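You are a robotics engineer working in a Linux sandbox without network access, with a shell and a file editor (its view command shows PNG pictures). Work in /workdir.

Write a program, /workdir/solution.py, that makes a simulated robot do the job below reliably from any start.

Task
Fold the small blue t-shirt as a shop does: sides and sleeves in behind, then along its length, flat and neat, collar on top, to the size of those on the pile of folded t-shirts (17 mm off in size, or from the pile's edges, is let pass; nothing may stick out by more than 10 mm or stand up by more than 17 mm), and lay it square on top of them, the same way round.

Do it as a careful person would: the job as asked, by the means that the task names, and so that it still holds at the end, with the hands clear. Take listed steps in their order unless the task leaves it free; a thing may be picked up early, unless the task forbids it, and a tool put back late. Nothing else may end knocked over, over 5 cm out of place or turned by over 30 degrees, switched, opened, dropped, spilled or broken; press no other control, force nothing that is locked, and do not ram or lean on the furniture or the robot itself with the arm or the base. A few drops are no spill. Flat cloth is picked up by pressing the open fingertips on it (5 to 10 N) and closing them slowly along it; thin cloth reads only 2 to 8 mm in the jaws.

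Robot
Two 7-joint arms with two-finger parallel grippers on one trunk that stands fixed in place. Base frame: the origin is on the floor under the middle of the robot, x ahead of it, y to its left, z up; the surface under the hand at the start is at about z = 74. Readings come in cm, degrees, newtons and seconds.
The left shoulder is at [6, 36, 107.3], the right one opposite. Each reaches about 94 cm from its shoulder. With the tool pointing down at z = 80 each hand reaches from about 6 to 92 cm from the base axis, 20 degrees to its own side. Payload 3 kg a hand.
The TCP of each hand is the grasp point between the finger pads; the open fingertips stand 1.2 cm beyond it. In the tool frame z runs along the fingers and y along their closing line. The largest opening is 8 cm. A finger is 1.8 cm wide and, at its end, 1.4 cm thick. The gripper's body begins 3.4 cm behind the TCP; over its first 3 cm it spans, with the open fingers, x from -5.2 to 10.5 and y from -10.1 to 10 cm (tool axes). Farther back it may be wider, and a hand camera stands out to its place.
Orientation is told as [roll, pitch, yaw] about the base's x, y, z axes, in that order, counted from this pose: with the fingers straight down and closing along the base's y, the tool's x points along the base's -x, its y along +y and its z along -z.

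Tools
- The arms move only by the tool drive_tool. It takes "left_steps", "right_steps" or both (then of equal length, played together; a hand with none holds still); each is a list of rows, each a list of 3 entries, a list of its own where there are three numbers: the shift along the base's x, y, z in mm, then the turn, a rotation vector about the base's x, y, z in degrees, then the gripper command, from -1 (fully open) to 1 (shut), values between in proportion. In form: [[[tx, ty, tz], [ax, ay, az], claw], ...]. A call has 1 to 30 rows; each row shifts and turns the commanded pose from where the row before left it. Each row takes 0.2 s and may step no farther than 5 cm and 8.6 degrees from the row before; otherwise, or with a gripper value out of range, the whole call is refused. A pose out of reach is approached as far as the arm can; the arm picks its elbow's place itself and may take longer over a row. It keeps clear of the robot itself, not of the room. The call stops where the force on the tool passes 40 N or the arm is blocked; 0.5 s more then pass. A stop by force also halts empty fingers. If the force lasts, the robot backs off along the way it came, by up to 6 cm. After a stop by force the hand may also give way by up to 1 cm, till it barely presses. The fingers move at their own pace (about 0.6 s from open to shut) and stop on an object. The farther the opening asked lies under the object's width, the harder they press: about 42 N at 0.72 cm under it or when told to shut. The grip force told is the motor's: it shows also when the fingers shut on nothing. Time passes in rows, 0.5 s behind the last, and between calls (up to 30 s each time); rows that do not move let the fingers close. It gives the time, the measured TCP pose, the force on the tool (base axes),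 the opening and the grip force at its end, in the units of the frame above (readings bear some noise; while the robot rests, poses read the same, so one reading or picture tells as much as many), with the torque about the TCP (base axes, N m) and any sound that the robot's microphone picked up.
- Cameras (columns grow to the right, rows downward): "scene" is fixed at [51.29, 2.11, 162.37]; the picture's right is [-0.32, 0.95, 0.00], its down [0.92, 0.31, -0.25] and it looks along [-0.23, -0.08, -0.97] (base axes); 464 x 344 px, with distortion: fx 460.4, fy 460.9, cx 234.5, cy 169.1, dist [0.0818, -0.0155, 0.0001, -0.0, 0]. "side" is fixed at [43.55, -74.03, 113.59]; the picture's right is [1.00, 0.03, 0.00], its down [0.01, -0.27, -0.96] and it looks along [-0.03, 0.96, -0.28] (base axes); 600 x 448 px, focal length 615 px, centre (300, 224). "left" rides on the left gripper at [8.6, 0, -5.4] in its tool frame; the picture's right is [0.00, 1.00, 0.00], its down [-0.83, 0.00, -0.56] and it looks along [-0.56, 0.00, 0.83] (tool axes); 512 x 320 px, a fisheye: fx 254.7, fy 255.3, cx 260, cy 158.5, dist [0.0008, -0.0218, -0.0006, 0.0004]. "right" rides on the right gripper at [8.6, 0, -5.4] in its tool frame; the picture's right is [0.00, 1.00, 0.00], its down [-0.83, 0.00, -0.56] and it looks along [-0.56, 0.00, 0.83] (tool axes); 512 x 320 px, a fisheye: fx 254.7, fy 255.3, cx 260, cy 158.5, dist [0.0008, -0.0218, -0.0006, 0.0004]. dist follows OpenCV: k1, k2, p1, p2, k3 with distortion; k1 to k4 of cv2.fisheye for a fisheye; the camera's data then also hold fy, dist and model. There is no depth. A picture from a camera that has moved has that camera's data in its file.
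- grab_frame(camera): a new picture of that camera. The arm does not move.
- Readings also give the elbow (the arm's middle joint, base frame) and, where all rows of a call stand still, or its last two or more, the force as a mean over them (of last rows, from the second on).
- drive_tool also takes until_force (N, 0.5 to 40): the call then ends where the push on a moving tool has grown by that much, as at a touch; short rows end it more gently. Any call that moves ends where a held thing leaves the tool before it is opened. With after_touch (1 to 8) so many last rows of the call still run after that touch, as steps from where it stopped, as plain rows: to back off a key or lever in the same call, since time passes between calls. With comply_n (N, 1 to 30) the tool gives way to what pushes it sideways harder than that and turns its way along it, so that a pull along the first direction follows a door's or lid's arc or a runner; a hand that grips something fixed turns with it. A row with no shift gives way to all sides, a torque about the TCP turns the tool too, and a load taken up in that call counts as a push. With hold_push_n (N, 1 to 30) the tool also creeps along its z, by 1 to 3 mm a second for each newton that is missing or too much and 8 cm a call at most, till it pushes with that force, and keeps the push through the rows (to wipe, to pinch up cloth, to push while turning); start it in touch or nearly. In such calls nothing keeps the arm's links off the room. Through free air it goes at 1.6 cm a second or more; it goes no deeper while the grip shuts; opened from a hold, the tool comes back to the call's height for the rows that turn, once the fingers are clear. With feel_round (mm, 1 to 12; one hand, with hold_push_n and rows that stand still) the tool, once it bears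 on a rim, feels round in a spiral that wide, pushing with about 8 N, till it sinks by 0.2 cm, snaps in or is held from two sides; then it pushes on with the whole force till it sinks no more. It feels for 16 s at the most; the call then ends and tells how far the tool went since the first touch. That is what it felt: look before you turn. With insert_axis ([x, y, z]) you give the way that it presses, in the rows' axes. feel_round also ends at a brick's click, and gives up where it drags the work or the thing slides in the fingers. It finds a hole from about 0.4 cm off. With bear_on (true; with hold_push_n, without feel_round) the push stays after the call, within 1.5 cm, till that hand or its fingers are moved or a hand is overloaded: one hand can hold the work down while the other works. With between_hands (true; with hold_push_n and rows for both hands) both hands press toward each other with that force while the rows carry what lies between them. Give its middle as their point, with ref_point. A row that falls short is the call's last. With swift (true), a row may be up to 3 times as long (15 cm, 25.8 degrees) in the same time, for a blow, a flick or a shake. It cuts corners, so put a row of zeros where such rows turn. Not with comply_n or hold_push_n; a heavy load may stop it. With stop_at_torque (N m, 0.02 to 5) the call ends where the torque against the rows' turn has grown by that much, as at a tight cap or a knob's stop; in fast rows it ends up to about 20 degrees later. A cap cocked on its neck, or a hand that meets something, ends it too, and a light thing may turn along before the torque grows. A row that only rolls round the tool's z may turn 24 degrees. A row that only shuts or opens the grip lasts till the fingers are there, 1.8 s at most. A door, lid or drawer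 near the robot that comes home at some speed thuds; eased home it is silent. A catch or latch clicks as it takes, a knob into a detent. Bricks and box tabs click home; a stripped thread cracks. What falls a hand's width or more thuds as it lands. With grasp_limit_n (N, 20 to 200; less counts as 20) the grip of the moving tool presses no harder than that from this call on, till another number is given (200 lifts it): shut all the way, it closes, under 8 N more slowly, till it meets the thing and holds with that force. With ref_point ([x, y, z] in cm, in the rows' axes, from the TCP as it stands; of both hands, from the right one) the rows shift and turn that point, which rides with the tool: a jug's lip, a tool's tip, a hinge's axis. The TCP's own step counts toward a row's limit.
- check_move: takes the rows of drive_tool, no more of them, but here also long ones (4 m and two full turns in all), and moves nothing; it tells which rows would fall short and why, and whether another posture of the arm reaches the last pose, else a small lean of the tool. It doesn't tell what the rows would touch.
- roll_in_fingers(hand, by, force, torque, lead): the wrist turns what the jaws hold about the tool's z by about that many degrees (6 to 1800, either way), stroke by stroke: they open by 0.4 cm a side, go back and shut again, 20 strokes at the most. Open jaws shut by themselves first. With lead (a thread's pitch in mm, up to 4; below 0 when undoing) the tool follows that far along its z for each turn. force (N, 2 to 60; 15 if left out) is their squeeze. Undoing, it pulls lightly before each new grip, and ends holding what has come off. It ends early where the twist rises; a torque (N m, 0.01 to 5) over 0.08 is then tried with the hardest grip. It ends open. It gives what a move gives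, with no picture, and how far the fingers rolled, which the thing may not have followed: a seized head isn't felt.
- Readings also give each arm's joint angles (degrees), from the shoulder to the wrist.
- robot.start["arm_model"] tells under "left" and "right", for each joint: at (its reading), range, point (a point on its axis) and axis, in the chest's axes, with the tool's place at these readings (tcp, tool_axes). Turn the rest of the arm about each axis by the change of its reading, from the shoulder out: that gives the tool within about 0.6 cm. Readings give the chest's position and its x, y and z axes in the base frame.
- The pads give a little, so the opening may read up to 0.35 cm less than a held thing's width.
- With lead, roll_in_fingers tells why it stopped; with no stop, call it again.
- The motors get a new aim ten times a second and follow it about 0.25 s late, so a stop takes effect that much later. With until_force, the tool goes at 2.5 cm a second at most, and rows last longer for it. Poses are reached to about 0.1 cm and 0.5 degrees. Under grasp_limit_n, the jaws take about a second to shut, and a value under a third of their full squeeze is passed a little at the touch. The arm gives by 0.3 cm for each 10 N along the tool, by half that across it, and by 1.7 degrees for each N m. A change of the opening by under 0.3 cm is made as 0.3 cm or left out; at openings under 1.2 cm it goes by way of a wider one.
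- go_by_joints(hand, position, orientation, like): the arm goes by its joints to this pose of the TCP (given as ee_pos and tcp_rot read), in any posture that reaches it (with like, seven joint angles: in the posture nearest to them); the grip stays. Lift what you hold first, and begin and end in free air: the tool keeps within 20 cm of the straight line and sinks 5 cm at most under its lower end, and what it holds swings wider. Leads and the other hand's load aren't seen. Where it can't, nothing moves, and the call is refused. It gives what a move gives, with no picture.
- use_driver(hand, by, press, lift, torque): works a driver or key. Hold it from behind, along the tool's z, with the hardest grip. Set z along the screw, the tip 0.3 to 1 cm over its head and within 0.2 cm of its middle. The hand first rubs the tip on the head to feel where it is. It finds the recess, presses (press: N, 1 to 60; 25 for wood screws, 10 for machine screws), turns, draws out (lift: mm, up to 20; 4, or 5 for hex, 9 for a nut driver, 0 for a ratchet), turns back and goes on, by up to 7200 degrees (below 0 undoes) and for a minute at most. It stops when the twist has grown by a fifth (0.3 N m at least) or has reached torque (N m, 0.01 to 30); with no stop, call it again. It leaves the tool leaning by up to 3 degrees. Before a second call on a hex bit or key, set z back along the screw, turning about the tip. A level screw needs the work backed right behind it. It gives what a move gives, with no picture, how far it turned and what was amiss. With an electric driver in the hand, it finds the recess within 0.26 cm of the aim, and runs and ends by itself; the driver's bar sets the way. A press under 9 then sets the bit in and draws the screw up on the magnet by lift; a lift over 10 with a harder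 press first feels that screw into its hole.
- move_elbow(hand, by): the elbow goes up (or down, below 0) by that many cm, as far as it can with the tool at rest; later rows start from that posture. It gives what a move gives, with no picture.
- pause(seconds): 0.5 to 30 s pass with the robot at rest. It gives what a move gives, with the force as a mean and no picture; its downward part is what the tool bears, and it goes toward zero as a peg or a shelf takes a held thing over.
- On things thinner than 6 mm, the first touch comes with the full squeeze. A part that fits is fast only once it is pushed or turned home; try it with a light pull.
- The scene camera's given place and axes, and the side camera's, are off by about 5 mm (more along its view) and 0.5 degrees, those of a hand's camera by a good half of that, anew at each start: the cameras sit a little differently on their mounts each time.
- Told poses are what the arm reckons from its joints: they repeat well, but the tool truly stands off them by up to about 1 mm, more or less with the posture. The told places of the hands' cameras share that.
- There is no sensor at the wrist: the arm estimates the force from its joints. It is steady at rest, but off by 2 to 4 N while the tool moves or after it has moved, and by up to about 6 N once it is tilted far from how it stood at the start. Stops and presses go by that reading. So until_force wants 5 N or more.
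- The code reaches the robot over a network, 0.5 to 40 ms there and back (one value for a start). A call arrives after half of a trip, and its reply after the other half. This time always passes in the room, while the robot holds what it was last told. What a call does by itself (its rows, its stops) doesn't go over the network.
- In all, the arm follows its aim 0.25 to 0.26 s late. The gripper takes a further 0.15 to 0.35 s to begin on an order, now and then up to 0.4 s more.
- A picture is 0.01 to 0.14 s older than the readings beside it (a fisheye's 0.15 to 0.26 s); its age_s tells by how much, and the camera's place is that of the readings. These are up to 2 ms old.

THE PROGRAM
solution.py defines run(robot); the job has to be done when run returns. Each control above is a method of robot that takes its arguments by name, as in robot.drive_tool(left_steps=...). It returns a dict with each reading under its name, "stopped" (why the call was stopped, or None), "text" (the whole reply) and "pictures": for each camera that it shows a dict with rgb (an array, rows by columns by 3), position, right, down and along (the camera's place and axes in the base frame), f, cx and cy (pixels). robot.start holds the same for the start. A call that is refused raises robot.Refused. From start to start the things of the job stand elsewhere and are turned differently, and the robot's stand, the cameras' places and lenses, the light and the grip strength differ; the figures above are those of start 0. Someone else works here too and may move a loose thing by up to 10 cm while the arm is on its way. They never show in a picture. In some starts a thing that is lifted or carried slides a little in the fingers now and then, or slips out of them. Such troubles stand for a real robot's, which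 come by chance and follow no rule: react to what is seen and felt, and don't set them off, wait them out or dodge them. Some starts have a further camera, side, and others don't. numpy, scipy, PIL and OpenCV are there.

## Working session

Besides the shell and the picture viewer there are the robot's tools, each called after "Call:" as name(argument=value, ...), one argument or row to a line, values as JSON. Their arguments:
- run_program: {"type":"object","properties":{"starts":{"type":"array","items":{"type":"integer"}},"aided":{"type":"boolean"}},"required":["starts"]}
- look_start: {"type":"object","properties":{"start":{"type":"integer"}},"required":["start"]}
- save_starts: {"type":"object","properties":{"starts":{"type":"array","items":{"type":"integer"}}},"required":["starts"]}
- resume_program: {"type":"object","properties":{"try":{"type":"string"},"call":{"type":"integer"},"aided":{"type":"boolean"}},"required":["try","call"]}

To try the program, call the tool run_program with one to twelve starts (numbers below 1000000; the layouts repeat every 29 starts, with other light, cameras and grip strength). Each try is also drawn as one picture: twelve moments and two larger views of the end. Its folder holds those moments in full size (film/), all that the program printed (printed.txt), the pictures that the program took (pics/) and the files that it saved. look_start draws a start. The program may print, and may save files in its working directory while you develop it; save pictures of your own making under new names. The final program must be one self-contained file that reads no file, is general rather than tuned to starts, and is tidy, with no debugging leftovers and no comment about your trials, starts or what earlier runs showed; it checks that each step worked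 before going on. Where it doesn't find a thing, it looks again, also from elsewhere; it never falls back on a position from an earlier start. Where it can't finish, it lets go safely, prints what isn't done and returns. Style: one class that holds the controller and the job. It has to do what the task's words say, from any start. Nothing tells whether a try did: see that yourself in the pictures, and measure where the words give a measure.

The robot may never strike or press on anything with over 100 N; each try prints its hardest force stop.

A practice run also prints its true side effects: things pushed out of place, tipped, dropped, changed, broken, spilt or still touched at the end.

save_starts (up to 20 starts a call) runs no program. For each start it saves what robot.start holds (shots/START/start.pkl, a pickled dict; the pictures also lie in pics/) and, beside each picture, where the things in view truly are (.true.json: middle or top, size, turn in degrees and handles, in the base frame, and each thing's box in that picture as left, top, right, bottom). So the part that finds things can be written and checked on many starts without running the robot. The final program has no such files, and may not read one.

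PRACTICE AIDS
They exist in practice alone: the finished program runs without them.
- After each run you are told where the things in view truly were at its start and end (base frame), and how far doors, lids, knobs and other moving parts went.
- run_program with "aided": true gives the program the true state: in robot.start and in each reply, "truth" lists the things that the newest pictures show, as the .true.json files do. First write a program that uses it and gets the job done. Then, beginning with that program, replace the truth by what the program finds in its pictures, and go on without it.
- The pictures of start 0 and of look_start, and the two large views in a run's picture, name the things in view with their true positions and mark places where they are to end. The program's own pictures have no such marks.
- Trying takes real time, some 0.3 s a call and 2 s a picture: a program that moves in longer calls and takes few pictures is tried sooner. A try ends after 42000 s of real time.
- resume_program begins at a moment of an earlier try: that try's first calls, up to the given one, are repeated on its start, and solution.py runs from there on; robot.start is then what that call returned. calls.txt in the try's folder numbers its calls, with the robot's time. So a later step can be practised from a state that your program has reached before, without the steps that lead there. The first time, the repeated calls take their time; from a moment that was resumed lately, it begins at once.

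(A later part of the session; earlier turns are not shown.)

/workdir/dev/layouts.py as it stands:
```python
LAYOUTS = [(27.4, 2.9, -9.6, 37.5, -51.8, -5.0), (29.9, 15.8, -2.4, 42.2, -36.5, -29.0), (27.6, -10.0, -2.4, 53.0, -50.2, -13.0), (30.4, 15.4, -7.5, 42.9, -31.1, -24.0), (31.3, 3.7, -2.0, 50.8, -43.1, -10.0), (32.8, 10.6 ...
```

```bash
cd /workdir && (time python dev/mock.py 2>&1 | tail -40) && cat dev/mockdev.py
```

```text
17 t=132 cpu 4 far 63.4letgo2 64.4slide near 26.7letgo2 24.0letgo2 gap 5.6 letgo2 ARMS
    better 2 [34.   8.2  0.4] 2.5 -> [34.   2.2  0.4] 0.0
    stage [ 87.3 -23.7   1. ] bend 15
The shirt lies on the pile, folded to 22.8 by 18.9 cm; the pile measures 22.9 by 19.0 cm.
18 t=131 cpu 4 far 66.7pinch 69.1pinch near 26.0letgo2 31.1letgo2 gap 5.8 pinch ARMS letgo21:14.6
    stage [ 82.6 -12.9  21. ] bend 15
The shirt lies on the pile, folded to 22.7 by 18.9 cm; the pile measures 22.9 by 19.0 cm.
19 t=122 cpu 4 far 69.2pinch 71.5pinch near 26.7letgo2 35.3after gap 5.8 turn0 ARMS letgo21:13.4 letgo22:14.1
    better 2 [24.2  1.1  0.4] 3.3 -> [28.7  1.1  0.4] 0.0
    stage [ 64.7 -24.3   8. ] bend 15
The shirt lies on the pile, folded to 22.7 by 18.9 cm; the pile measures 23.0 by 19.0 cm.
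20 t=131 cpu 4 far 62.1pinch 64.6pinch near 24.0letgo2 23.2letgo1 gap 5.6 letgo2 ARMS
    stage [ 73.4 -18.4  27. ] bend 15
The shirt lies on the pile, folded to 22.7 by 18.9 cm; the pile measures 23.0 by 19.0 cm.
21 t=123 cpu 4 far 68.0pinch 67.3letgo2 near 23.9letgo2 34.4after gap 5.5 letgo2 ARMS after1:14.9 letgo22:13.7
    stage [ 64.1 -12.8  31. ] bend 15
The shirt lies on the pile, folded to 22.7 by 18.9 cm; the pile measures 22.9 by 19.0 cm.
22 t=121 cpu 4 far 66.7pinch 68.1pinch near 24.2letgo2 29.1letgo1 gap 5.8 pinch ARMS
    better 2 [23.2 -7.3  2.3] 9.3 -> [27.7 -4.3  2.3] 0.0
    stage [ 69.3 -20.9  30. ] bend 15
The shirt lies on the pile, folded to 22.8 by 18.9 cm; the pile measures 22.9 by 19.0 cm.
23 t=128 cpu 4 far 62.2letgo2 62.4pinch near 26.9letgo2 24.0letgo2 gap 5.6 letgo2 ARMS
    better 2 [20.1  6.6  0.3] 13.9 -> [27.6  3.5  4.3] 0.0
    stage [58.  -7.2 49. ] bend 15
The shirt lies on the pile, folded to 22.8 by 19.0 cm; the pile measures 22.9 by 19.0 cm.
24 t=129 cpu 4 far 58.7pinch 66.4pinch near 23.9letgo2 28.7letgo2 gap 4.4 slide ARMS
    stage [ 72.1 -26.1  21. ] bend 15
The shirt lies on the pile, folded to 22.7 by 18.9 cm; the pile measures 23.0 by 19.0 cm.
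25 t=123 cpu 4 far 69.7pinch 62.2letgo2 near 24.0letgo2 31.6after gap 5.8 pinch ARMS after1:13.7 pinch1:14.5 turn11:14.5 letgo22:12.7 after2:14.1
    stage [ 81.1 -21.9  13.1] bend 15
The shirt lies on the pile, folded to 22.7 by 19.0 cm; the pile measures 23.0 by 19.0 cm.
26 t=123 cpu 4 far 68.8pinch 69.2pinch near 27.6letgo2 31.2letgo2 gap 5.8 pinch ARMS
    better 0 [36.1 14.2  3.1] 9.7 -> [36.   5.2 -0.9] 0.4
    stage [ 83.7 -11.6  17. ] bend 15
The shirt lies on the pile, folded to 22.7 by 18.9 cm; the pile measures 22.9 by 19.0 cm.
27 t=134 cpu 5 far 68.3pinch 70.3pinch near 25.9letgo2 34.2after gap 5.8 turn0 ARMS letgo21:14.8 letgo22:14.7
    better 2 [23.9 -3.7  6.6] 5.0 -> [28.4 -3.7  6.6] 0.0
    stage [ 68.9 -15.1  14.1] bend 15
The shirt lies on the pile, folded to 22.7 by 19.0 cm; the pile measures 22.9 by 19.0 cm.
28 t=130 cpu 4 far 60.5pinch 64.8pinch near 26.6letgo2 24.0letgo2 gap 5.8 pinch ARMS
import sys, os; os.makedirs('/tmp/t_start94',exist_ok=True); os.chdir('/tmp/t_start94'); os.system('rm -f *')
text=open('/workdir/dev/mock.py').read().split("V=len(sys.argv)")[0]
exec(text.replace("import src,","import solution as src,").replace("class M(F)","class M(src.Dev)"))
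V=1; r=R(7); M(r).run()
print(''.join(l for l in open('log.txt') if not l.startswith('  ')))
real	2m4.640s
user	1m44.451s
sys	0m26.397s
```

```bash
cd /workdir && cat src.py dev/tail.py dev/var.py > solution.py && python dev/mockdev.py 2>&1 | tail -30; cp src.py dev/src_v9.py
```

```text
side_is_in left True
better_place None
fit 2 [34.2  6.7 -0.2] 1.0 stray 0.33
square_up [34.2  6.7 -0.2] [18.7 18.8]
pinch [(0.3, 30), (0.3, 30)]
fold_length None
square_up [ 44.1   6.6 179.7] [18.9 18.7]
measure_folded blue [ 44.1   6.6 179.7] [22.8 19. ]
length_is_folded True
square_up [ 59.4 -35.4 -31. ] [17.6 17.6]
square_up [ 59.4 -35.4 -31. ] [17.6 17.6]
measure_folded red [ 59.4 -35.4 -31. ] [21.8 17.8]
staging_place [ 89.4 -27.1  -6. ]
square_up [50.1  6.6 -2.3] [18.8 18.7]
measure_folded blue [50.2  6.6 -2.3] [22.7 19. ]
square_up [ 89.4 -27.1  -5.8] [18.7 18.8]
measure_folded blue [ 89.5 -27.1  -5.8] [22.8 18.9]
square_up [ 59.3 -35.3 -31.1] [17.6 17.6]
square_up [ 59.3 -35.3 -31.1] [17.6 17.6]
measure_folded red [ 59.4 -35.4 -31.1] [21.7 17.8]
corner 61 0.15 -0.11
pinch [(0.3, 30)]
tail [24.5 -0.4] 0.67
tail [19.5  3.7] 4.76
tail [14.5 -3. ] -1.91
lay_on_pile None
square_up [ 59.3 -35.4 -31. ] [18.8 18.8]
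measure_folded blue [ 59.4 -35.4 -31. ] [22.7 19. ]
lies_on_pile True
```

Call:
run_program(
  starts=[349,350,351,352,353,354,356,357,358,359,360,361],
  aided=true,
)

```text
start 349: the program ran to its end; ended at 215 s after 119 calls; force stops 0; side effects: none; picture: runs/037_start349/film.png
truly, at the start (base frame, cm): small blue t-shirt middle [53.0, 14.8, 74.2], its own corners (two of the hem, then the upper outer ends) [[29.2, -0.9, 74.2], [30.6, 32.4, 74.2], [65.6, 39.5, 74.3], [63.4, -11.0, 74.3]], the middle of its top edge [73.3, 13.9, 74.2], 100% lying open; folded red t-shirt middle [42.2, -36.5, 77.1], turned -119.0 degrees; folded yellow t-shirt middle [42.0, -35.7, 75.0], turned -121.0 degrees
truly, at the end (base frame, cm): small blue t-shirt middle [41.3, -35.9, 79.4], its own corners (two of the hem, then the upper outer ends) [[50.0, -38.6, 79.5], [48.3, -41.0, 79.2], [47.1, -33.9, 79.3], [42.1, -42.2, 79.9]], the middle of its top edge [51.0, -41.2, 78.3], 28% lying open; folded red t-shirt middle [42.2, -36.5, 77.1], turned -119.0 degrees; folded yellow t-shirt middle [42.0, -35.7, 75.0], turned -121.0 degrees
Looking again: the cloth slipped out
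The shirt lies on the pile, folded to 21.7 by 18.5 cm; the pile measures 22.8 by 18.9 cm.

start 350: the program ran to its end; ended at 87 s after 84 calls; force stops 0; side effects: none; picture: runs/037_start350/film.png
truly, at the start (base frame, cm): small blue t-shirt middle [50.8, -10.9, 74.2], its own corners (two of the hem, then the upper outer ends) [[27.0, -26.6, 74.2], [28.3, 6.6, 74.2], [63.3, 13.8, 74.3], [61.3, -36.6, 74.3]], the middle of its top edge [71.1, -11.8, 74.2], 100% lying open; folded red t-shirt middle [53.0, -50.2, 77.1], turned -103.0 degrees; folded yellow t-shirt middle [52.8, -50.1, 75.0], turned -105.0 degrees; box of laundry bluing middle [88.5, -61.0, 80.0], turned -85.0 degrees
truly, at the end (base frame, cm): small blue t-shirt middle [49.8, -8.0, 74.7], its own corners (two of the hem, then the upper outer ends) [[27.1, -10.1, 75.7], [29.5, 8.3, 74.6], [57.9, 1.2, 77.6], [60.4, -5.4, 75.3]], the middle of its top edge [69.7, -12.3, 74.2], 66% lying open; folded red t-shirt middle [53.0, -50.2, 77.1], turned -103.0 degrees; folded yellow t-shirt middle [52.8, -50.1, 75.0], turned -105.0 degrees
Looking again: the cloth slipped out
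Not done: folding the left side in, folding the shirt along its length, laying it square on the pile (the shirt does not lie in the expected shape).

start 351: the program ran to its end; ended at 199 s after 112 calls; force stops 0; side effects: none; picture: runs/037_start351/film.png
truly, at the start (base frame, cm): small blue t-shirt middle [53.3, 12.4, 74.2], its own corners (two of the hem, then the upper outer ends) [[28.2, -1.1, 74.2], [32.5, 31.9, 74.2], [68.0, 35.9, 74.3], [61.3, -14.1, 74.2]], the middle of its top edge [73.4, 9.8, 74.2], 100% lying open; folded red t-shirt middle [42.9, -31.1, 77.1], turned -114.0 degrees; folded yellow t-shirt middle [42.7, -30.2, 75.0], turned -117.0 degrees
truly, at the end (base frame, cm): small blue t-shirt middle [41.4, -30.2, 79.3], its own corners (two of the hem, then the upper outer ends) [[49.6, -31.5, 79.1], [47.8, -34.8, 79.0], [47.5, -27.5, 79.2], [42.1, -37.0, 79.9]], the middle of its top edge [52.3, -33.7, 78.3], 27% lying open; folded red t-shirt middle [42.9, -31.1, 77.1], turned -114.0 degrees; folded yellow t-shirt middle [42.7, -30.2, 75.0], turned -117.0 degrees
Looking again: the cloth slipped out
The shirt lies on the pile, folded to 22.0 by 17.8 cm; the pile measures 22.4 by 18.5 cm.

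start 352: the program ran to its end; ended at 267 s after 148 calls; force stops 0; side effects: none; picture: runs/037_start352/film.png
truly, at the start (base frame, cm): small blue t-shirt middle [54.4, 3.0, 74.2], its own corners (two of the hem, then the upper outer ends) [[30.7, -12.9, 74.2], [31.9, 20.4, 74.2], [66.8, 27.8, 74.3], [65.0, -22.6, 74.3]], the middle of its top edge [74.7, 2.3, 74.2], 100% lying open; folded red t-shirt middle [50.8, -43.1, 77.1], turned -100.0 degrees; folded yellow t-shirt middle [50.6, -43.2, 75.0], turned -103.0 degrees
truly, at the end (base frame, cm): small blue t-shirt middle [56.5, 4.1, 74.8], its own corners (two of the hem, then the upper outer ends) [[34.5, 3.9, 75.6], [35.0, 6.9, 75.5], [67.6, -0.8, 77.5], [68.1, 7.9, 75.3]], the middle of its top edge [72.6, 5.1, 74.2], 48% lying open; folded red t-shirt middle [50.8, -43.1, 77.1], turned -100.0 degrees; folded yellow t-shirt middle [50.6, -43.2, 75.0], turned -103.0 degrees
Looking again: the cloth slipped out
Looking again: the cloth cannot be pinched
Looking again: the cloth cannot be pinched
Looking again: the cloth cannot be pinched
Not done: folding the shirt along its length, laying it square on the pile (it went wrong each time).

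start 353: the program ran to its end; ended at 178 s after 110 calls; force stops 0; side effects: none; picture: runs/037_start353/film.png
truly, at the start (base frame, cm): small blue t-shirt middle [55.9, 11.6, 74.2], its own corners (two of the hem, then the upper outer ends) [[33.5, -6.1, 74.2], [32.0, 27.2, 74.2], [66.3, 37.3, 74.3], [68.5, -13.1, 74.3]], the middle of its top edge [76.2, 12.5, 74.2], 100% lying open; folded red t-shirt middle [51.0, -31.2, 77.1], turned -72.0 degrees; folded yellow t-shirt middle [50.8, -30.6, 75.0], turned -74.0 degrees
truly, at the end (base frame, cm): small blue t-shirt middle [58.2, -16.1, 76.1], its own corners (two of the hem, then the upper outer ends) [[63.5, -12.3, 74.9], [65.5, -16.2, 74.9], [58.7, -12.0, 74.9], [63.7, -19.8, 75.4]], the middle of its top edge [67.7, -11.3, 74.2], 23% lying open; folded red t-shirt middle [51.0, -31.2, 77.1], turned -72.0 degrees; folded yellow t-shirt middle [50.8, -30.6, 75.0], turned -74.0 degrees
Looking again: the folded shirt slipped out
Looking again: the folded shirt is not where it was
Looking again: the folded shirt is not where it was
Looking again: the folded shirt is not where it was
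Not done: laying it square on the pile (it went wrong each time).

start 354: the program ran to its end; ended at 225 s after 133 calls; force stops 1, the hardest at 48 N; side effects: none; picture: runs/037_start354/film.png
truly, at the start (base frame, cm): small blue t-shirt middle [52.9, 6.8, 74.2], its own corners (two of the hem, then the upper outer ends) [[26.4, -3.6, 74.2], [34.5, 28.7, 74.2], [70.2, 28.5, 74.3], [57.8, -20.5, 74.3]], the middle of its top edge [72.6, 1.8, 74.2], 100% lying open; folded red t-shirt middle [53.9, -33.4, 77.1], turned -62.0 degrees; folded yellow t-shirt middle [53.6, -33.5, 75.0], turned -65.0 degrees; box of laundry bluing middle [88.5, -46.0, 80.0], turned -85.0 degrees
truly, at the end (base frame, cm): small blue t-shirt middle [53.7, -33.5, 79.3], its own corners (two of the hem, then the upper outer ends) [[59.6, -26.7, 79.0], [62.4, -30.6, 79.1], [54.3, -27.4, 79.1], [59.1, -35.9, 79.7]], the middle of its top edge [64.1, -29.7, 78.3], 29% lying open; folded red t-shirt middle [53.8, -33.8, 77.1], turned -62.0 degrees; folded yellow t-shirt middle [53.6, -33.6, 75.0], turned -65.0 degrees
Looking again: stopped in row 5 (left hand): the force on the tool passed its limit at 48 N (the readings are from after the stop); the commanded pose is now the measured one
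Looking again: the folded shirt slipped out
The shirt lies on the pile, folded to 21.8 by 19.8 cm; the pile measures 23.1 by 19.2 cm.

start 356: the program ran to its end; ended at 182 s after 108 calls; force stops 0; side effects: none; picture: runs/037_start356/film.png
truly, at the start (base frame, cm): small blue t-shirt middle [57.5, -2.0, 74.2], its own corners (two of the hem, then the upper outer ends) [[33.9, -18.0, 74.2], [34.9, 15.3, 74.2], [69.7, 22.8, 74.3], [68.2, -27.6, 74.3]], the middle of its top edge [77.8, -2.6, 74.2], 100% lying open; folded red t-shirt middle [54.1, -39.0, 77.1], turned -64.0 degrees; folded yellow t-shirt middle [53.8, -39.0, 75.0], turned -67.0 degrees
truly, at the end (base frame, cm): small blue t-shirt middle [53.8, -38.6, 79.3], its own corners (two of the hem, then the upper outer ends) [[59.4, -33.5, 79.0], [60.3, -36.2, 78.9], [56.5, -32.0, 79.2], [60.0, -41.1, 79.6]], the middle of its top edge [64.2, -32.4, 77.7], 29% lying open; folded red t-shirt middle [54.1, -39.0, 77.1], turned -64.0 degrees; folded yellow t-shirt middle [53.8, -39.0, 75.0], turned -67.0 degrees
Looking again: the folded shirt slipped out
The shirt lies on the pile, folded to 22.1 by 18.8 cm; the pile measures 22.9 by 19.0 cm.

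start 357: the program ran to its end; ended at 169 s after 108 calls; force stops 0; side effects: none; picture: runs/037_start357/film.png
truly, at the start (base frame, cm): small blue t-shirt middle [48.6, -5.7, 74.2], its own corners (two of the hem, then the upper outer ends) [[27.7, -25.1, 74.2], [23.6, 7.9, 74.2], [56.9, 20.7, 74.3], [63.1, -29.4, 74.3]], the middle of its top edge [68.7, -3.2, 74.2], 100% lying open; folded red t-shirt middle [44.1, -41.2, 77.1], turned -95.0 degrees; folded yellow t-shirt middle [43.9, -41.3, 75.0], turned -97.0 degrees
truly, at the end (base frame, cm): small blue t-shirt middle [43.4, -40.7, 79.3], its own corners (two of the hem, then the upper outer ends) [[52.5, -39.4, 79.2], [51.2, -43.6, 79.0], [48.2, -36.2, 79.2], [46.8, -46.1, 79.6]], the middle of its top edge [54.6, -40.8, 78.3], 27% lying open; folded red t-shirt middle [44.1, -41.2, 77.1], turned -95.0 degrees; folded yellow t-shirt middle [43.9, -41.3, 75.0], turned -97.0 degrees
Looking again: the shirt is not where it was
The shirt lies on the pile, folded to 21.9 by 18.3 cm; the pile measures 22.6 by 18.8 cm.

start 358: the program ran to its end; ended at 172 s after 105 calls; force stops 0; side effects: none; picture: runs/037_start358/film.png
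truly, at the start (base frame, cm): small blue t-shirt middle [52.2, 9.3, 74.2], its own corners (two of the hem, then the upper outer ends) [[29.6, -8.1, 74.2], [28.5, 25.2, 74.2], [62.9, 34.9, 74.3], [64.5, -15.5, 74.3]], the middle of its top edge [72.5, 10.0, 74.2], 100% lying open
truly, at the end (base frame, cm): small blue t-shirt middle [38.4, -41.5, 79.3], its own corners (two of the hem, then the upper outer ends) [[46.7, -40.5, 79.3], [46.5, -43.3, 79.0], [42.7, -36.8, 79.1], [41.9, -46.7, 79.6]], the middle of its top edge [49.6, -40.4, 78.3], 28% lying open; folded red t-shirt middle [40.0, -41.6, 77.1], turned -91.0 degrees; folded yellow t-shirt middle [39.8, -41.5, 75.0], turned -94.0 degrees
Looking again: the shirt is not where it was
The shirt lies on the pile, folded to 22.2 by 19.0 cm; the pile measures 22.9 by 19.1 cm.

start 359: the program ran to its end; ended at 170 s after 103 calls; force stops 0; side effects: none; picture: runs/037_start359/film.png
truly, at the start (base frame, cm): small blue t-shirt middle [52.1, 11.2, 74.2], its own corners (two of the hem, then the upper outer ends) [[25.2, 1.6, 74.2], [34.4, 33.6, 74.2], [70.1, 32.3, 74.3], [56.2, -16.2, 74.3]], the middle of its top edge [71.6, 5.6, 74.2], 100% lying open; folded red t-shirt middle [49.8, -40.1, 77.1], turned -111.0 degrees; folded yellow t-shirt middle [49.6, -39.4, 75.0], turned -114.0 degrees; box of laundry bluing middle [88.5, -46.0, 80.0], turned -85.0 degrees
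truly, at the end (base frame, cm): small blue t-shirt middle [47.5, -40.1, 79.4], its own corners (two of the hem, then the upper outer ends) [[55.1, -41.0, 79.3], [54.2, -44.3, 79.0], [49.4, -41.4, 79.1], [49.3, -46.1, 79.4]], the middle of its top edge [58.3, -44.6, 78.3], 28% lying open; folded red t-shirt middle [49.8, -40.1, 77.1], turned -111.0 degrees; folded yellow t-shirt middle [49.6, -39.4, 75.0], turned -114.0 degrees
The shirt lies on the pile, folded to 22.5 by 18.1 cm; the pile measures 22.9 by 18.9 cm.

start 360: the program ran to its end; ended at 169 s after 108 calls; force stops 0; side effects: none; picture: runs/037_start360/film.png
truly, at the start (base frame, cm): small blue t-shirt middle [48.5, 12.7, 74.2], its own corners (two of the hem, then the upper outer ends) [[29.3, -8.4, 74.2], [22.4, 24.2, 74.2], [54.4, 39.8, 74.3], [65.0, -9.5, 74.3]], the middle of its top edge [68.3, 17.0, 74.2], 100% lying open; folded red t-shirt middle [50.1, -36.8, 77.1], turned -79.0 degrees; folded yellow t-shirt middle [50.0, -35.9, 75.0], turned -82.0 degrees
truly, at the end (base frame, cm): small blue t-shirt middle [48.8, -36.8, 79.3], its own corners (two of the hem, then the upper outer ends) [[55.9, -32.9, 79.0], [56.9, -38.6, 79.0], [51.6, -31.4, 79.1], [53.1, -40.6, 79.5]], the middle of its top edge [60.0, -33.6, 78.3], 29% lying open; folded red t-shirt middle [50.0, -36.8, 77.1], turned -79.0 degrees; folded yellow t-shirt middle [50.0, -35.9, 75.0], turned -82.0 degrees
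Looking again: the folded shirt is not where it was
The shirt lies on the pile, folded to 23.2 by 19.4 cm; the pile measures 23.4 by 19.4 cm.

start 361: the program ran to its end; ended at 192 s after 115 calls; force stops 0; side effects: none; picture: runs/037_start361/film.png
truly, at the start (base frame, cm): small blue t-shirt middle [50.2, 17.1, 74.2], its own corners (two of the hem, then the upper outer ends) [[25.0, 3.8, 74.2], [29.6, 36.8, 74.2], [65.0, 40.5, 74.3], [58.1, -9.5, 74.3]], the middle of its top edge [70.3, 14.3, 74.2], 100% lying open; box of laundry bluing middle [88.5, -41.0, 80.0], turned -85.0 degrees; folded red t-shirt middle [38.6, -29.9, 77.1], turned -79.0 degrees; folded yellow t-shirt middle [38.5, -29.0, 75.0], turned -82.0 degrees
truly, at the end (base frame, cm): small blue t-shirt middle [37.8, -29.6, 79.3], its own corners (two of the hem, then the upper outer ends) [[45.9, -27.4, 79.2], [46.3, -30.3, 79.1], [41.0, -24.0, 79.2], [42.0, -33.9, 79.5]], the middle of its top edge [49.0, -27.0, 78.3], 28% lying open; folded red t-shirt middle [38.6, -29.9, 77.1], turned -79.0 degrees; folded yellow t-shirt middle [38.5, -29.0, 75.0], turned -82.0 degrees
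Looking again: the shirt is not where it was
The shirt lies on the pile, folded to 22.3 by 18.8 cm; the pile measures 22.7 by 18.9 cm.
```

```bash
cd /workdir; for s in 349 350 351 352 353 354 356 357 358 359 360 361; do echo $s $(grep -h '^feel' runs/037_start$s/log.txt); done; rm -f /tmp/m.png; python dev/endview.py runs/037_*
```

```text
349 feel right 78.07 feel left 74.32
350 feel right 78.06 feel left 74.33
351 feel right 77.98 feel left 74.27
352 feel right 77.96 feel left 74.31
353 feel right 77.95 feel left 74.33
354 feel right 77.95 feel left 74.27
356 feel right 77.86 feel left 74.3
357 feel right 77.99 feel left 74.3
358 feel right 77.95 feel left 74.35
359 feel right 77.99 feel left 74.3
360 feel right 77.92 feel left 74.38
361 feel right 77.82 feel left 74.29
```

```bash
cd /workdir && grep -v '^    J' runs/037_start354/log.txt | cut -c1-260 | head -70
```

```text
{'SLIP': ('drag', 3, 'right')}
  look 0
  Tblue [52.9  6.8 74.2] [[26.4, -3.6, 74.2], [34.5, 28.7, 74.2], [70.2, 28.5, 74.3], [57.8, -20.5, 74.3]] [72.6  1.8 74.2] top 74.8 [[57.8, -20.5, 74.3], [70.2, 28.5, 74.3], [34.5, 28.7, 74.2], [26.4, -3.6, 74.2]]
  Tred [ 53.9 -33.4  77.1] 28.0
  look 1
  Tblue [52.9  6.8 74.2] [[26.4, -3.6, 74.2], [34.5, 28.7, 74.2], [70.2, 28.5, 74.3], [57.8, -20.5, 74.3]] [72.6  1.8 74.2] top 74.8 [[57.8, -20.5, 74.3], [70.2, 28.5, 74.3], [34.5, 28.7, 74.2], [26.4, -3.6, 74.2]]
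  Tred [ 53.9 -33.4  77.1] 28.0
  t=2.4  |l [46.97, 24.85, 101.61] err[-0.02 -0.06 -0.06] F[-0.3, 1.4, -0.5] o3.99 g0 |r [53.17, -9.99, 101.71] err[-0.02 -0.11  0.04] F[0.7, -0.5, -1.6] o3.99 g0
  look 2
  Tblue [52.9  6.8 74.2] [[26.4, -3.6, 74.2], [34.5, 28.7, 74.2], [70.2, 28.5, 74.3], [57.8, -20.5, 74.3]] [72.6  1.8 74.2] top 74.8 [[57.8, -20.5, 74.3], [70.2, 28.5, 74.3], [34.5, 28.7, 74.2], [26.4, -3.6, 74.2]]
  Tred [ 53.9 -33.4  77.1] 28.0
fit 0 [ 30.37  12.33 -14.18] 0.97 stray 0.34
  t=4.8  |r [54.63, -32.33, 101.8] err[-0.01 -0.02  0.01] F[0.1, 0.4, -0.5] o3.99 g0
  look 3
  Tblue [52.9  6.8 74.2] [[26.4, -3.6, 74.2], [34.5, 28.7, 74.2], [70.2, 28.5, 74.3], [57.8, -20.5, 74.3]] [72.6  1.8 74.2] top 74.8 [[57.8, -20.5, 74.3], [70.2, 28.5, 74.3], [34.5, 28.7, 74.2], [26.4, -3.6, 74.2]]
  Tred [ 53.9 -33.4  77.1] 28.0
square_up [ 53.82 -33.56  29.19] [17.07 18.51]
square_up [ 53.82 -33.56  29.19] [17.07 18.51]
measure_folded red [ 53.84 -33.55  29.19] [22.03 17.99]
  t=6.7  |r [53.81, -33.58, 81.19] err[-0.03 -0.03 -0.01] F[-1.8, -0.2, -0.2] o3.99 g0
  t=11.6 stopped in row 22 (right hand): the force on the tool changed by as much as was asked; the commanded pose now lies on the row's line, as far along as the tool got |r [53.76, -33.56, 79.14] err[0. 0. 0.] F[-1.2, 0.0, -0.1] o3.99 g0
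  t=13.2 stopped in row 5 (right hand): the force on the tool changed by as much as was asked; the commanded pose now lies on the row's line, as far along as the tool got |r [53.81, -33.58, 79.15] err[0. 0. 0.] F[-1.4, -0.2, -1.4] o3.99 g0
  t=14.1  |r [53.79, -33.61, 87.04] err[-0.02 -0.03 -0.11] F[-0.7, 0.6, -1.9] o3.99 g0
feel right 77.95
  t=16.4  |l [51.72, 15.18, 77.16] err[ 0.   -0.01 -0.04] F[-0.4, -0.4, -0.9] o3.99 g0
  t=20.8 stopped in row 19 (left hand): the force on the tool changed by as much as was asked; the commanded pose now lies on the row's line, as far along as the tool got |l [51.78, 15.18, 75.48] err[0. 0. 0.] F[-1.0, 0.7, 2.1] o3.99 g0
  t=22.3 stopped in row 5 (left hand): the force on the tool changed by as much as was asked; the commanded pose now lies on the row's line, as far along as the tool got |l [51.78, 15.18, 75.47] err[0. 0. 0.] F[-1.6, 0.8, 1.7] o3.99 g0
  t=23.2  |l [51.68, 15.24, 83.4] err[-0.1   0.06 -0.07] F[0.3, 0.2, -1.1] o3.99 g0
feel left 74.27
  t=24.9  |r [51.92, -34.63, 101.81] err[-0.03 -0.03 -0.08] F[-2.3, 0.7, -1.8] o3.99 g0
  look 4
  Tblue [52.9  6.8 74.2] [[26.4, -3.6, 74.2], [34.6, 28.7, 74.2], [70.2, 28.5, 74.2], [57.8, -20.5, 74.2]] [72.6  1.9 74.2] top 74.7 [[57.8, -20.5, 74.2], [70.2, 28.5, 74.2], [34.6, 28.7, 74.2], [26.4, -3.6, 74.2]]
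  Tred [ 54.  -33.4  77.1] 28.0
square_up [ 53.71 -33.52  28.86] [16.99 18.53]
square_up [ 53.71 -33.52  28.86] [16.99 18.53]
measure_folded red [ 53.77 -33.49  28.86] [21.91 17.96]
  t=27.4  |l [46.79, 24.65, 101.56] err[-0.07 -0.02 -0.04] F[-1.6, 0.7, -0.5] o3.99 g0 |r [53.52, -10.03, 101.54] err[-0.05 -0.   -0.06] F[-0.1, 0.3, -0.5] o3.99 g0
  look 5
  Tblue [52.9  6.8 74.2] [[26.4, -3.6, 74.2], [34.6, 28.7, 74.2], [70.2, 28.5, 74.2], [57.8, -20.5, 74.2]] [72.6  1.9 74.2] top 74.7 [[57.8, -20.5, 74.2], [70.2, 28.5, 74.2], [34.6, 28.7, 74.2], [26.4, -3.6, 74.2]]
  Tred [ 54.  -33.4  77.1] 28.0
fit 0 [ 30.54  12.43 -14.1 ] 0.97 stray 0.55
better_place [ 30.54  16.93 -14.1 ]
  t=31.1  |l [66.26, 21.45, 82.1] err[-0.06 -0.04 -0.13] F[-0.4, 0.9, 0.7] o7.98 g0 |r [37.69, 20.42, 82.09] err[-0.01 -0.01 -0.14] F[0.3, 0.0, -0.2] o7.98 g0
  t=34.0  |l [66.25, 26.0, 83.09] err[-0.07  0.01 -0.14] F[-0.2, 1.0, -0.9] o7.98 g0 |r [37.72, 24.85, 83.09] err[ 0.02 -0.08 -0.14] F[0.3, -0.3, -1.3] o7.98 g0
  t=37.2  |l [46.93, 29.27, 101.49] err[-0.09 -0.02 -0.11] F[-0.6, 2.0, 0.6] o3.99 g0 |r [53.82, -5.5, 101.52] err[ 0.05 -0.1  -0.08] F[-0.3, -1.6, -0.1] o3.99 g0
  look 6
  Tblue [52.9 11.3 74.2] [[26.3, 1.0, 74.2], [34.6, 33.2, 74.2], [70.3, 32.8, 74.2], [57.6, -16.1, 74.2]] [72.5  6.2 74.2] top 74.7 [[57.6, -16.1, 74.2], [70.3, 32.8, 74.2], [34.6, 33.2, 74.2], [26.3, 1.0, 74.2]]
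  Tred [ 54.  -33.4  77.1] 28.0
fit 0 [ 30.45  16.83 -14.38] 0.98 stray 0.38
better_place None
  t=40.6  |l [28.19, 1.4, 85.05] err[-0.15  0.04 -0.08] F[0.3, 0.3, 1.9] o3.09 g0 |r [56.96, -15.29, 85.03] err[-0.09  0.12 -0.1 ] F[-2.0, 0.7, -2.0] o3.39 g0
  look 7
  Tblue [52.9 11.3 74.2] [[26.3, 1.0, 74.2], [34.6, 33.2, 74.2], [70.3, 32.8, 74.2], [57.6, -16.1, 74.2]] [72.5  6.2 74.2] top 74.7 [[57.6, -16.1, 74.2], [70.3, 32.8, 74.2], [34.6, 33.2, 74.2], [26.3, 1.0, 74.2]]
  Tred [ 54.  -33.4  77.1] 28.0
fit 0 [ 30.62  17.15 -14.8 ] 0.86 stray 0.42
  t=43.0  |l [28.25, 1.62, 75.33] err[-0.17 -0.02  0.3 ] F[-1.8, 4.1, 12.7] o3.06 g0 |r [57.17, -15.38, 75.35] err[-0.04  0.11  0.32] F[-4.8, -2.6, 7.0] o3.39 g0
  t=46.0 stopped in row 5 (left hand): the force on the tool passed its limit at 48 N (the readings are from after the stop); the commanded pose is now the measured one |l [28.73, 3.03, 75.45] err[0. 0. 0.] F[-0.3, -1.1, 2.3] o0.36 g7 |r [57.49, -13.72, 75.46]
STOP {'left': array([ 28.8 ,   3.09,  75.03, -14.8 ,   0.77,   2.9 ,   0.  ]), 'right': array([ 57.35, -13.84,  75.03,  -4.8 ,   0.25,   2.99,   0.  ])} stopped in row 5 (left hand): the force on the tool passed its limit at 48 N (the readings are from after t
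fold_side RAISED Mishap('stopped in row 5 (left hand): the force on the tool passed its limit at 48 N (the readings are from after the stop); the commanded pose is now the measured one')
  t=46.8  |l [28.73, 3.02, 75.41] err[ 0.   -0.01 -0.04] F[-0.8, 0.9, 2.3] o0.36 g7
  t=48.6  |l [28.67, 3.01, 84.31] err[-0.06 -0.02 -0.14] F[0.6, 0.7, 0.0] o2.97 g0
  t=49.3  |r [57.46, -13.73, 75.45] err[-0.03 -0.01 -0.02] F[-1.9, -1.2, 0.2] o0.27 g7
  t=51.8  |r [57.52, -13.86, 84.39] err[ 0.03 -0.14 -0.08] F[-1.8, 0.4, -1.7] o2.97 g0
  t=55.5  |l [61.67, 25.47, 101.45] err[-0.09 -0.   -0.15] F[-0.4, 0.7, -0.1] o3.87 g0 |r [39.14, -1.78, 101.5] err[ 0.06 -0.14 -0.1 ] F[-0.1, -0.7, -2.3] o3.87 g0
  look 8
  Tblue [52.8 10.7 74.2] [[26.8, 1.5, 74.3], [34.8, 32.6, 74.2], [70.4, 32.0, 74.2], [57.6, -15.1, 74.3]] [72.3  5.4 74.2] top 75.1 [[58.5, -14.6, 74.3], [70.4, 32.0, 74.2], [34.8, 32.6, 74.2], [26.8, 1.5, 74.3]]
  Tred [ 54.  -33.4  77.1] 28.0
fit 1 [ 30.36  16.45 -15.13] 0.61 stray 14.25
  t=57.7  |l [47.18, 29.23, 101.41] err[-0.07 -0.07 -0.19] F[1.4, 1.2, -0.5] o3.87 g0 |r [53.65, -5.62, 101.5] err[ 0.06 -0.15 -0.1 ] F[-0.5, -1.5, -1.1] o3.87 g0
  look 9
```

View /tmp/m.png

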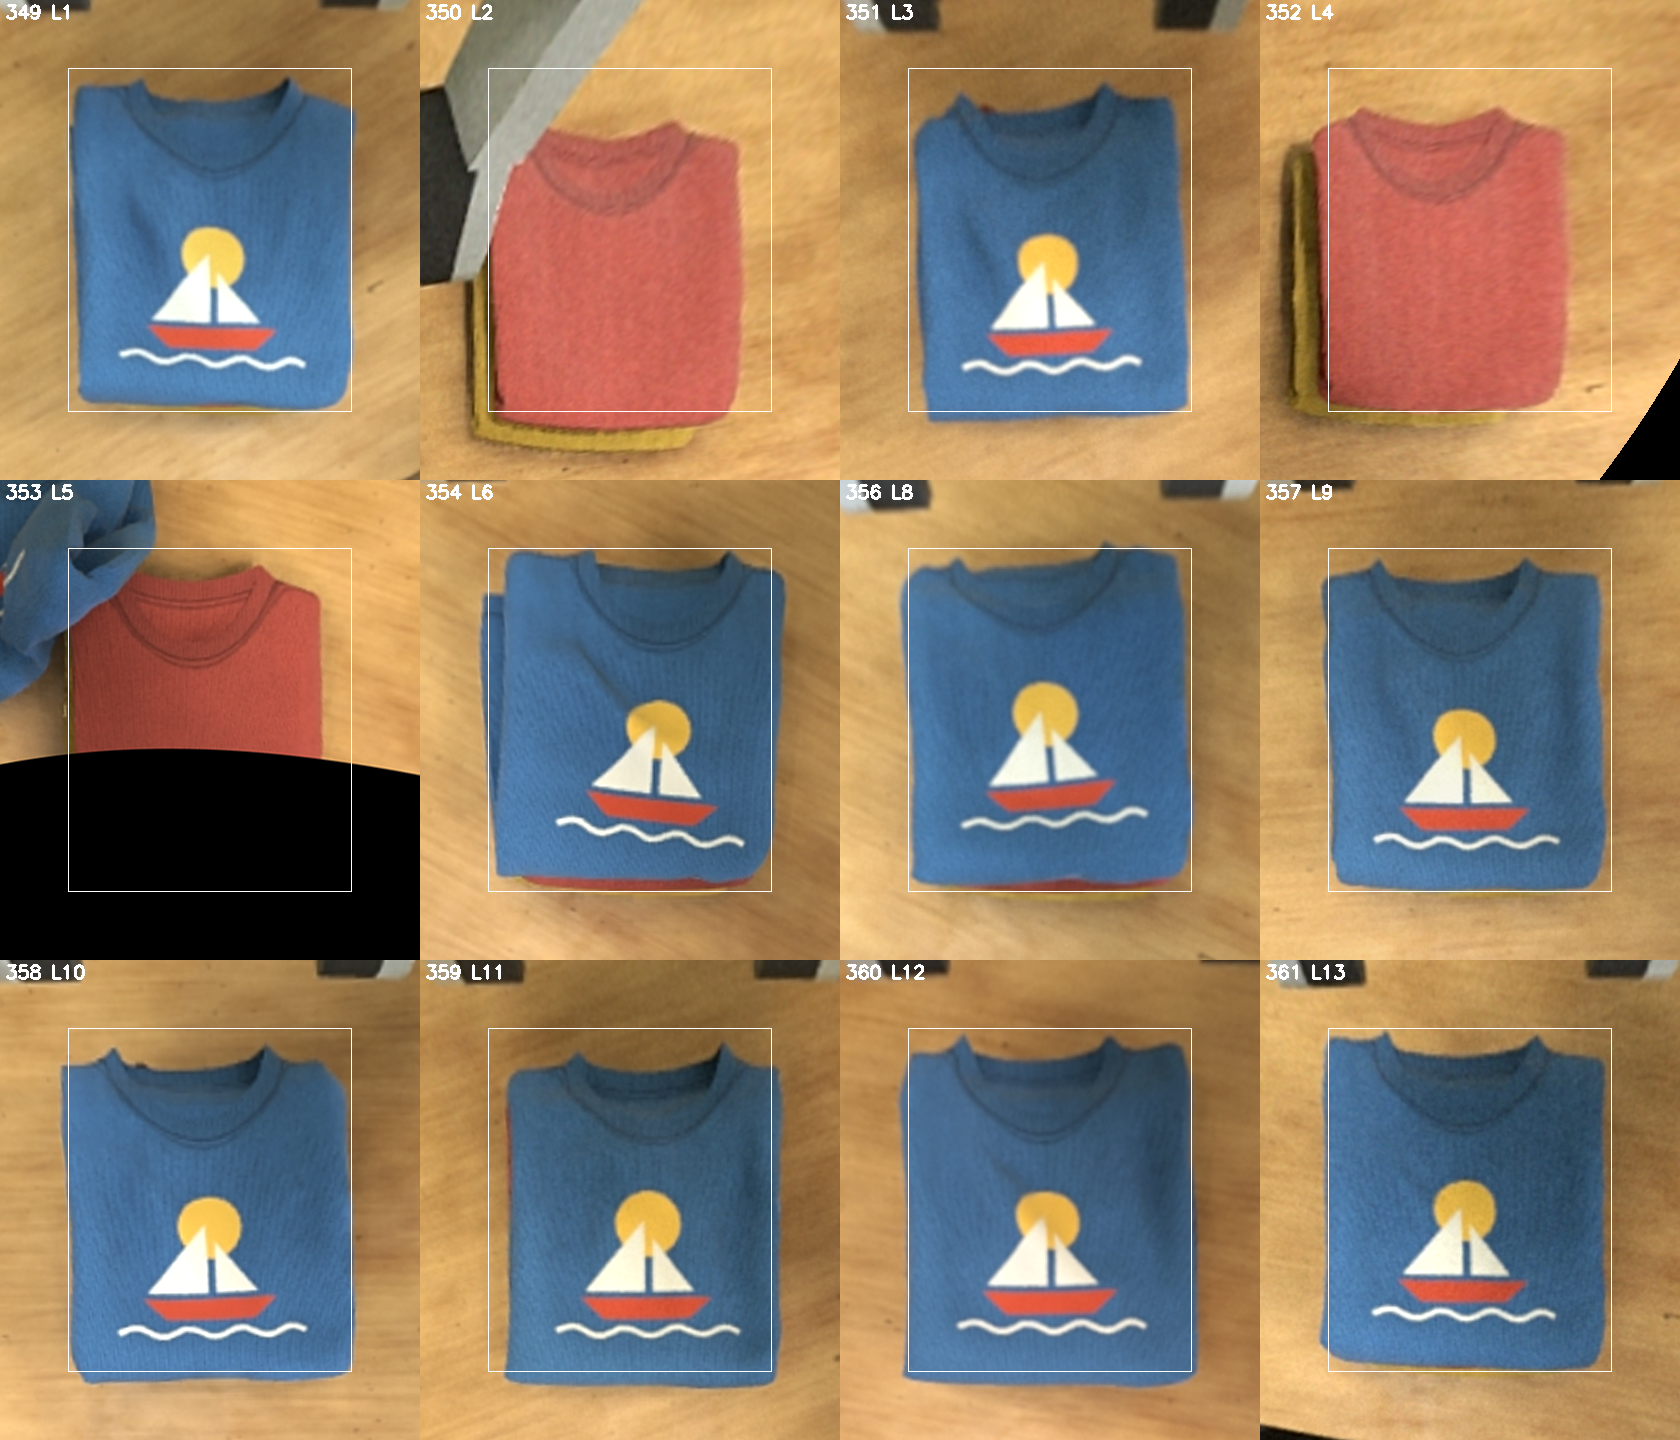

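```bash
cd /workdir && cat dev/endview.py && for s in 349 350 351 352 353 354 356 357 358 359 360 361; do echo "== $s"; grep -A0 -B2 '^pinch' runs/037_start$s/log.txt | grep 't=' | sed 's/err\[[^]]*\]//g' | cut -c1-200 | head -4; done
```

```text
# top views of the last right-camera picture of each run dir, in the true pile frame, with the pile's true rectangle
import sys,glob,re,pickle,json,os,cv2,numpy as np
sys.path[:0]=['/workdir','/workdir/dev']
import src
exec(open('/workdir/dev/layouts.py').read())
F=src.ShirtFolder; ims=[]; K=int(os.environ.get('K',-1)); H=float(os.environ.get('H',79.4)); S=15
for d in sys.argv[1:]:
    n=int(d.rstrip('/').split('start')[-1]); P=np.array(LAYOUTS[n%29][3:])
    fs=sorted(glob.glob(d+'/*look_right.pkl'))
    if fs: p=pickle.load(open(fs[K],'rb'))
    else:
        f=sorted(glob.glob(d+'/pics/*_right.png'))[K]; j=json.load(open(f[:-3]+'json')); p={**j,'rgb':cv2.imread(f)[...,::-1]}
    a,b=np.meshgrid(np.arange(16,-16,-1/S),np.arange(14,-14,-1/S),indexing='ij'); c,s=np.cos(np.radians(P[2])),np.sin(np.radians(P[2]))
    u,v=F.project(p,(P[0]+c*a-s*b).astype('f4'),(P[1]+s*a+c*b).astype('f4'),np.float32(H))
    im=cv2.remap(np.ascontiguousarray(p['rgb'][...,::-1]),u,v,cv2.INTER_CUBIC).astype('f4'); im=np.clip(im*230/np.percentile(im,97),0,255).astype('u1')
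    cv2.rectangle(im,(int((14-9.45)*S),int((16-11.45)*S)),(int((14+9.45)*S),int((16+11.45)*S)),(255,255,255),1)
    cv2.putText(im,f'{n} L{n%29}',(5,18),0,.6,(255,255,255),2); ims.append(im)
C=4
while len(ims)%C: ims.append(ims[0]*0)
cv2.imwrite('/tmp/m.png',np.vstack([np.hstack(ims[i:i+C]) for i in range(0,len(ims),C)]))
== 349
  t=53.4  |l [29.76, 0.3, 75.4]  F[-1.3, 0.7, 16.9] o0.38 g21 |r [61.42, -10.1, 75.44]  F[-0.2, 0.1, 7.1] o0.30 g5
  t=84.2  |l [29.84, -2.6, 75.42]  F[-1.4, 2.5, 17.7] o0.32 g9 |r [61.07, -12.25, 75.46]  F[2.1, -0.5, 7.8] o0.29 g6
  t=109.5  |l [62.5, 32.92, 75.44]  F[-0.1, 1.4, 10.0] o0.29 g9 |r [30.43, 25.03, 75.44]  F[0.0, 2.0, 9.0] o0.34 g11
  t=140.7  |l [69.56, 14.9, 75.7]  F[-0.5, -0.3, 9.1] o0.78 g12 |r [70.16, -0.01, 75.61]  F[-0.4, 0.2, 10.0] o0.61 g23
== 350
  t=38.3  |l [28.94, -24.46, 75.42]  F[-0.5, -0.4, 6.6] o0.32 g13 |r [60.6, -34.66, 75.52]  F[1.8, -1.6, 8.1] o0.22 g43
  t=63.5  |l [62.58, 11.04, 75.42]  F[0.0, 1.9, 7.2] o0.28 g9 |r [30.38, 3.79, 75.53]  F[0.9, 1.6, 10.6] o0.36 g7
== 351
  t=41.7  |l [30.74, 1.3, 75.41]  F[-0.5, -1.4, 8.1] o0.42 g7 |r [60.91, -11.68, 75.4]  F[-0.1, -1.8, 9.8] o0.30 g6
  t=66.0  |l [67.16, 33.27, 75.39]  F[0.1, 4.0, 9.0] o0.27 g7 |r [34.19, 28.78, 75.42]  F[1.0, -0.4, 6.8] o0.30 g9
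  t=98.5  |l [72.83, 14.0, 75.67]  F[0.3, 0.4, 6.7] o0.60 g23 |r [71.22, -0.76, 75.58]  F[0.9, 0.3, 8.7] o0.66 g12
  t=125.8  |l [75.11, 13.19, 75.64]  F[-0.9, 0.5, 7.2] o0.48 g29 |r [73.09, -1.46, 75.58]  F[0.1, 0.5, 7.7] o0.48 g8
== 352
  t=40.0  |l [32.67, -10.09, 75.39]  F[0.2, -0.7, 9.6] o0.35 g40 |r [64.44, -20.44, 75.4]  F[-0.1, -0.9, 7.4] o0.30 g5
  t=66.0  |l [65.57, 25.1, 75.42]  F[3.0, 0.5, 7.9] o0.30 g9 |r [33.67, 17.21, 75.43]  F[-1.2, -0.5, 8.3] o0.35 g8
  t=90.0  |l [70.42, 10.36, 75.71]  F[2.7, -1.5, 8.7] o0.42 g40 |r [69.91, -4.58, 75.57]  F[1.5, -0.9, 8.3] o0.42 g40
  t=124.2  |l [71.47, 10.73, 75.69]  F[0.8, 0.3, 6.4] o0.50 g40 |r [70.53, -4.38, 75.59]  F[-1.4, -1.5, 7.4] o0.17 g2
== 353
  t=50.0  |l [34.29, -4.92, 75.43]  F[0.7, -1.2, 8.5] o0.32 g18 |r [66.02, -14.68, 75.44]  F[2.7, -5.3, 7.4] o0.29 g11
  t=73.7  |l [66.57, 31.22, 75.45]  F[0.0, 3.0, 8.2] o0.23 g43 |r [34.73, 22.79, 75.47]  F[1.5, 3.8, 7.4] o0.36 g14
  t=99.9  |l [71.72, 16.63, 75.76]  F[-0.8, -1.0, 8.7] o0.73 g7 |r [71.56, 1.68, 75.6]  F[2.5, 0.5, 6.4] o0.79 g6
  t=151.7  |r [62.44, -12.14, 75.97]  F[0.4, -3.2, 7.7] o0.58 g31
== 354
  t=69.6  |l [28.94, 3.04, 75.38]  F[0.2, -0.4, 4.8] o0.36 g29 |r [57.52, -14.07, 75.41]  F[-2.2, -2.3, 8.7] o0.24 g10
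  t=93.8  |l [68.84, 29.82, 75.35]  F[1.0, 3.3, 7.4] o0.30 g8 |r [35.95, 29.43, 75.41]  F[-0.5, 2.4, 6.0] o0.36 g9
  t=126.0  |l [73.02, 11.17, 75.58]  F[-0.8, 0.8, 6.3] o0.84 g8 |r [69.58, -3.42, 75.56]  F[-0.4, -1.3, 7.1] o0.36 g29
  t=182.7  |r [62.28, -12.58, 75.97]  F[-4.2, -2.4, 5.4] o0.75 g16
== 356
  t=49.7  |l [37.04, -14.0, 75.4]  F[0.6, -3.2, 9.9] o0.35 g30 |r [68.24, -24.22, 75.35]  F[-1.4, -0.6, 4.8] o0.30 g7
  t=74.8  |l [69.74, 21.41, 75.41]  F[1.5, -1.7, 7.6] o0.33 g5 |r [37.56, 13.4, 75.37]  F[-0.6, 1.6, 7.6] o0.47 g20
  t=98.5  |l [74.31, 6.67, 75.65]  F[0.1, -1.3, 7.8] o0.62 g19 |r [74.25, -8.36, 75.55]  F[1.2, 0.0, 5.5] o0.68 g14
  t=155.2  |r [62.25, -18.9, 75.9]  F[-1.0, -3.3, 7.2] o0.90 g4
== 357
  t=51.6  |l [29.06, -22.36, 75.42]  F[0.7, -1.9, 8.6] o0.33 g13 |r [62.43, -27.25, 75.45]  F[1.6, -1.4, 8.4] o0.25 g15
  t=74.7  |l [56.64, 17.26, 75.41]  F[1.4, 2.0, 10.2] o0.30 g6 |r [26.32, 5.37, 75.46]  F[1.6, 3.5, 9.0] o0.30 g9
  t=101.5  |l [66.4, 6.16, 75.71]  F[0.4, -0.2, 9.3] o0.49 g37 |r [67.97, -8.54, 75.62]  F[2.6, 2.5, 9.9] o0.48 g37
  t=155.7  |r [62.67, -27.91, 76.01]  F[-1.8, -1.1, 8.6] o0.64 g25
== 358
  t=44.3  |l [31.56, -5.39, 75.42]  F[1.2, -2.4, 7.9] o0.39 g7 |r [63.45, -13.41, 75.42]  F[-0.8, -2.0, 6.3] o0.32 g5
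  t=67.9  |l [62.45, 31.88, 75.45]  F[1.5, -3.4, 7.5] o0.28 g9 |r [30.51, 22.27, 75.46]  F[1.1, 0.0, 5.5] o0.35 g5
  t=103.2  |l [69.65, 14.35, 75.72]  F[-1.5, -1.4, 7.3] o0.46 g33 |r [69.88, -0.74, 75.61]  F[0.8, 0.1, 5.6] o0.44 g33
  t=157.6  |r [57.02, -27.54, 75.99]  F[0.2, -1.9, 6.0] o0.64 g28
== 359
  t=36.4  |l [27.42, 3.6, 75.43]  F[2.0, -0.7, 6.1] o0.25 g35 |r [55.76, -13.89, 75.41]  F[0.1, 0.5, 7.0] o0.25 g35
  t=60.4  |l [68.18, 29.72, 75.42]  F[1.4, -1.0, 8.5] o0.29 g8 |r [35.22, 29.97, 75.41]  F[0.5, -0.6, 4.8] o0.36 g35
  t=91.2  |l [73.34, 11.0, 75.67]  F[2.4, 0.3, 8.4] o0.51 g25 |r [68.29, -3.14, 75.58]  F[-0.5, -0.1, 7.1] o0.53 g35
  t=156.6  |r [67.46, -26.63, 76.04]  F[1.1, -2.3, 3.9] o0.63 g28
== 360
  t=37.5  |l [30.71, -5.59, 75.51]  F[-0.6, -1.0, 10.5] o0.27 g39 |r [63.52, -7.93, 75.4]  F[-0.3, 0.6, 2.6] o0.24 g39
  t=60.8  |l [54.44, 36.62, 75.48]  F[0.8, 0.6, 9.1] o0.27 g10 |r [24.58, 21.56, 75.43]  F[0.6, 1.7, 3.0] o0.24 g39
  t=92.1  |l [65.39, 19.67, 75.8]  F[3.6, 0.3, 9.9] o0.88 g6 |r [68.69, 5.08, 75.58]  F[0.0, 3.9, 5.1] o0.37 g39
  t=155.8  |r [63.82, -19.57, 76.01]  F[0.3, 0.6, 2.9] o0.37 g39
== 361
  t=52.1  |l [28.94, 1.61, 75.45]  F[0.4, 1.2, 3.4] o0.34 g17 |r [59.07, -11.6, 75.37]  F[-1.6, -1.9, 10.9] o0.29 g9
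  t=87.6  |l [65.17, 34.13, 75.39]  F[1.3, 2.2, 10.2] o0.22 g42 |r [32.19, 29.05, 75.4]  F[-0.6, 2.4, 9.1] o0.29 g42
  t=118.8  |l [72.58, 15.03, 75.69]  F[0.6, 1.1, 9.0] o0.48 g42 |r [71.17, 0.01, 75.65]  F[-1.1, -0.1, 10.5] o0.89 g9
  t=177.5  |r [52.48, -12.36, 75.91]  F[-1.2, -0.4, 9.0] o0.60 g22
```

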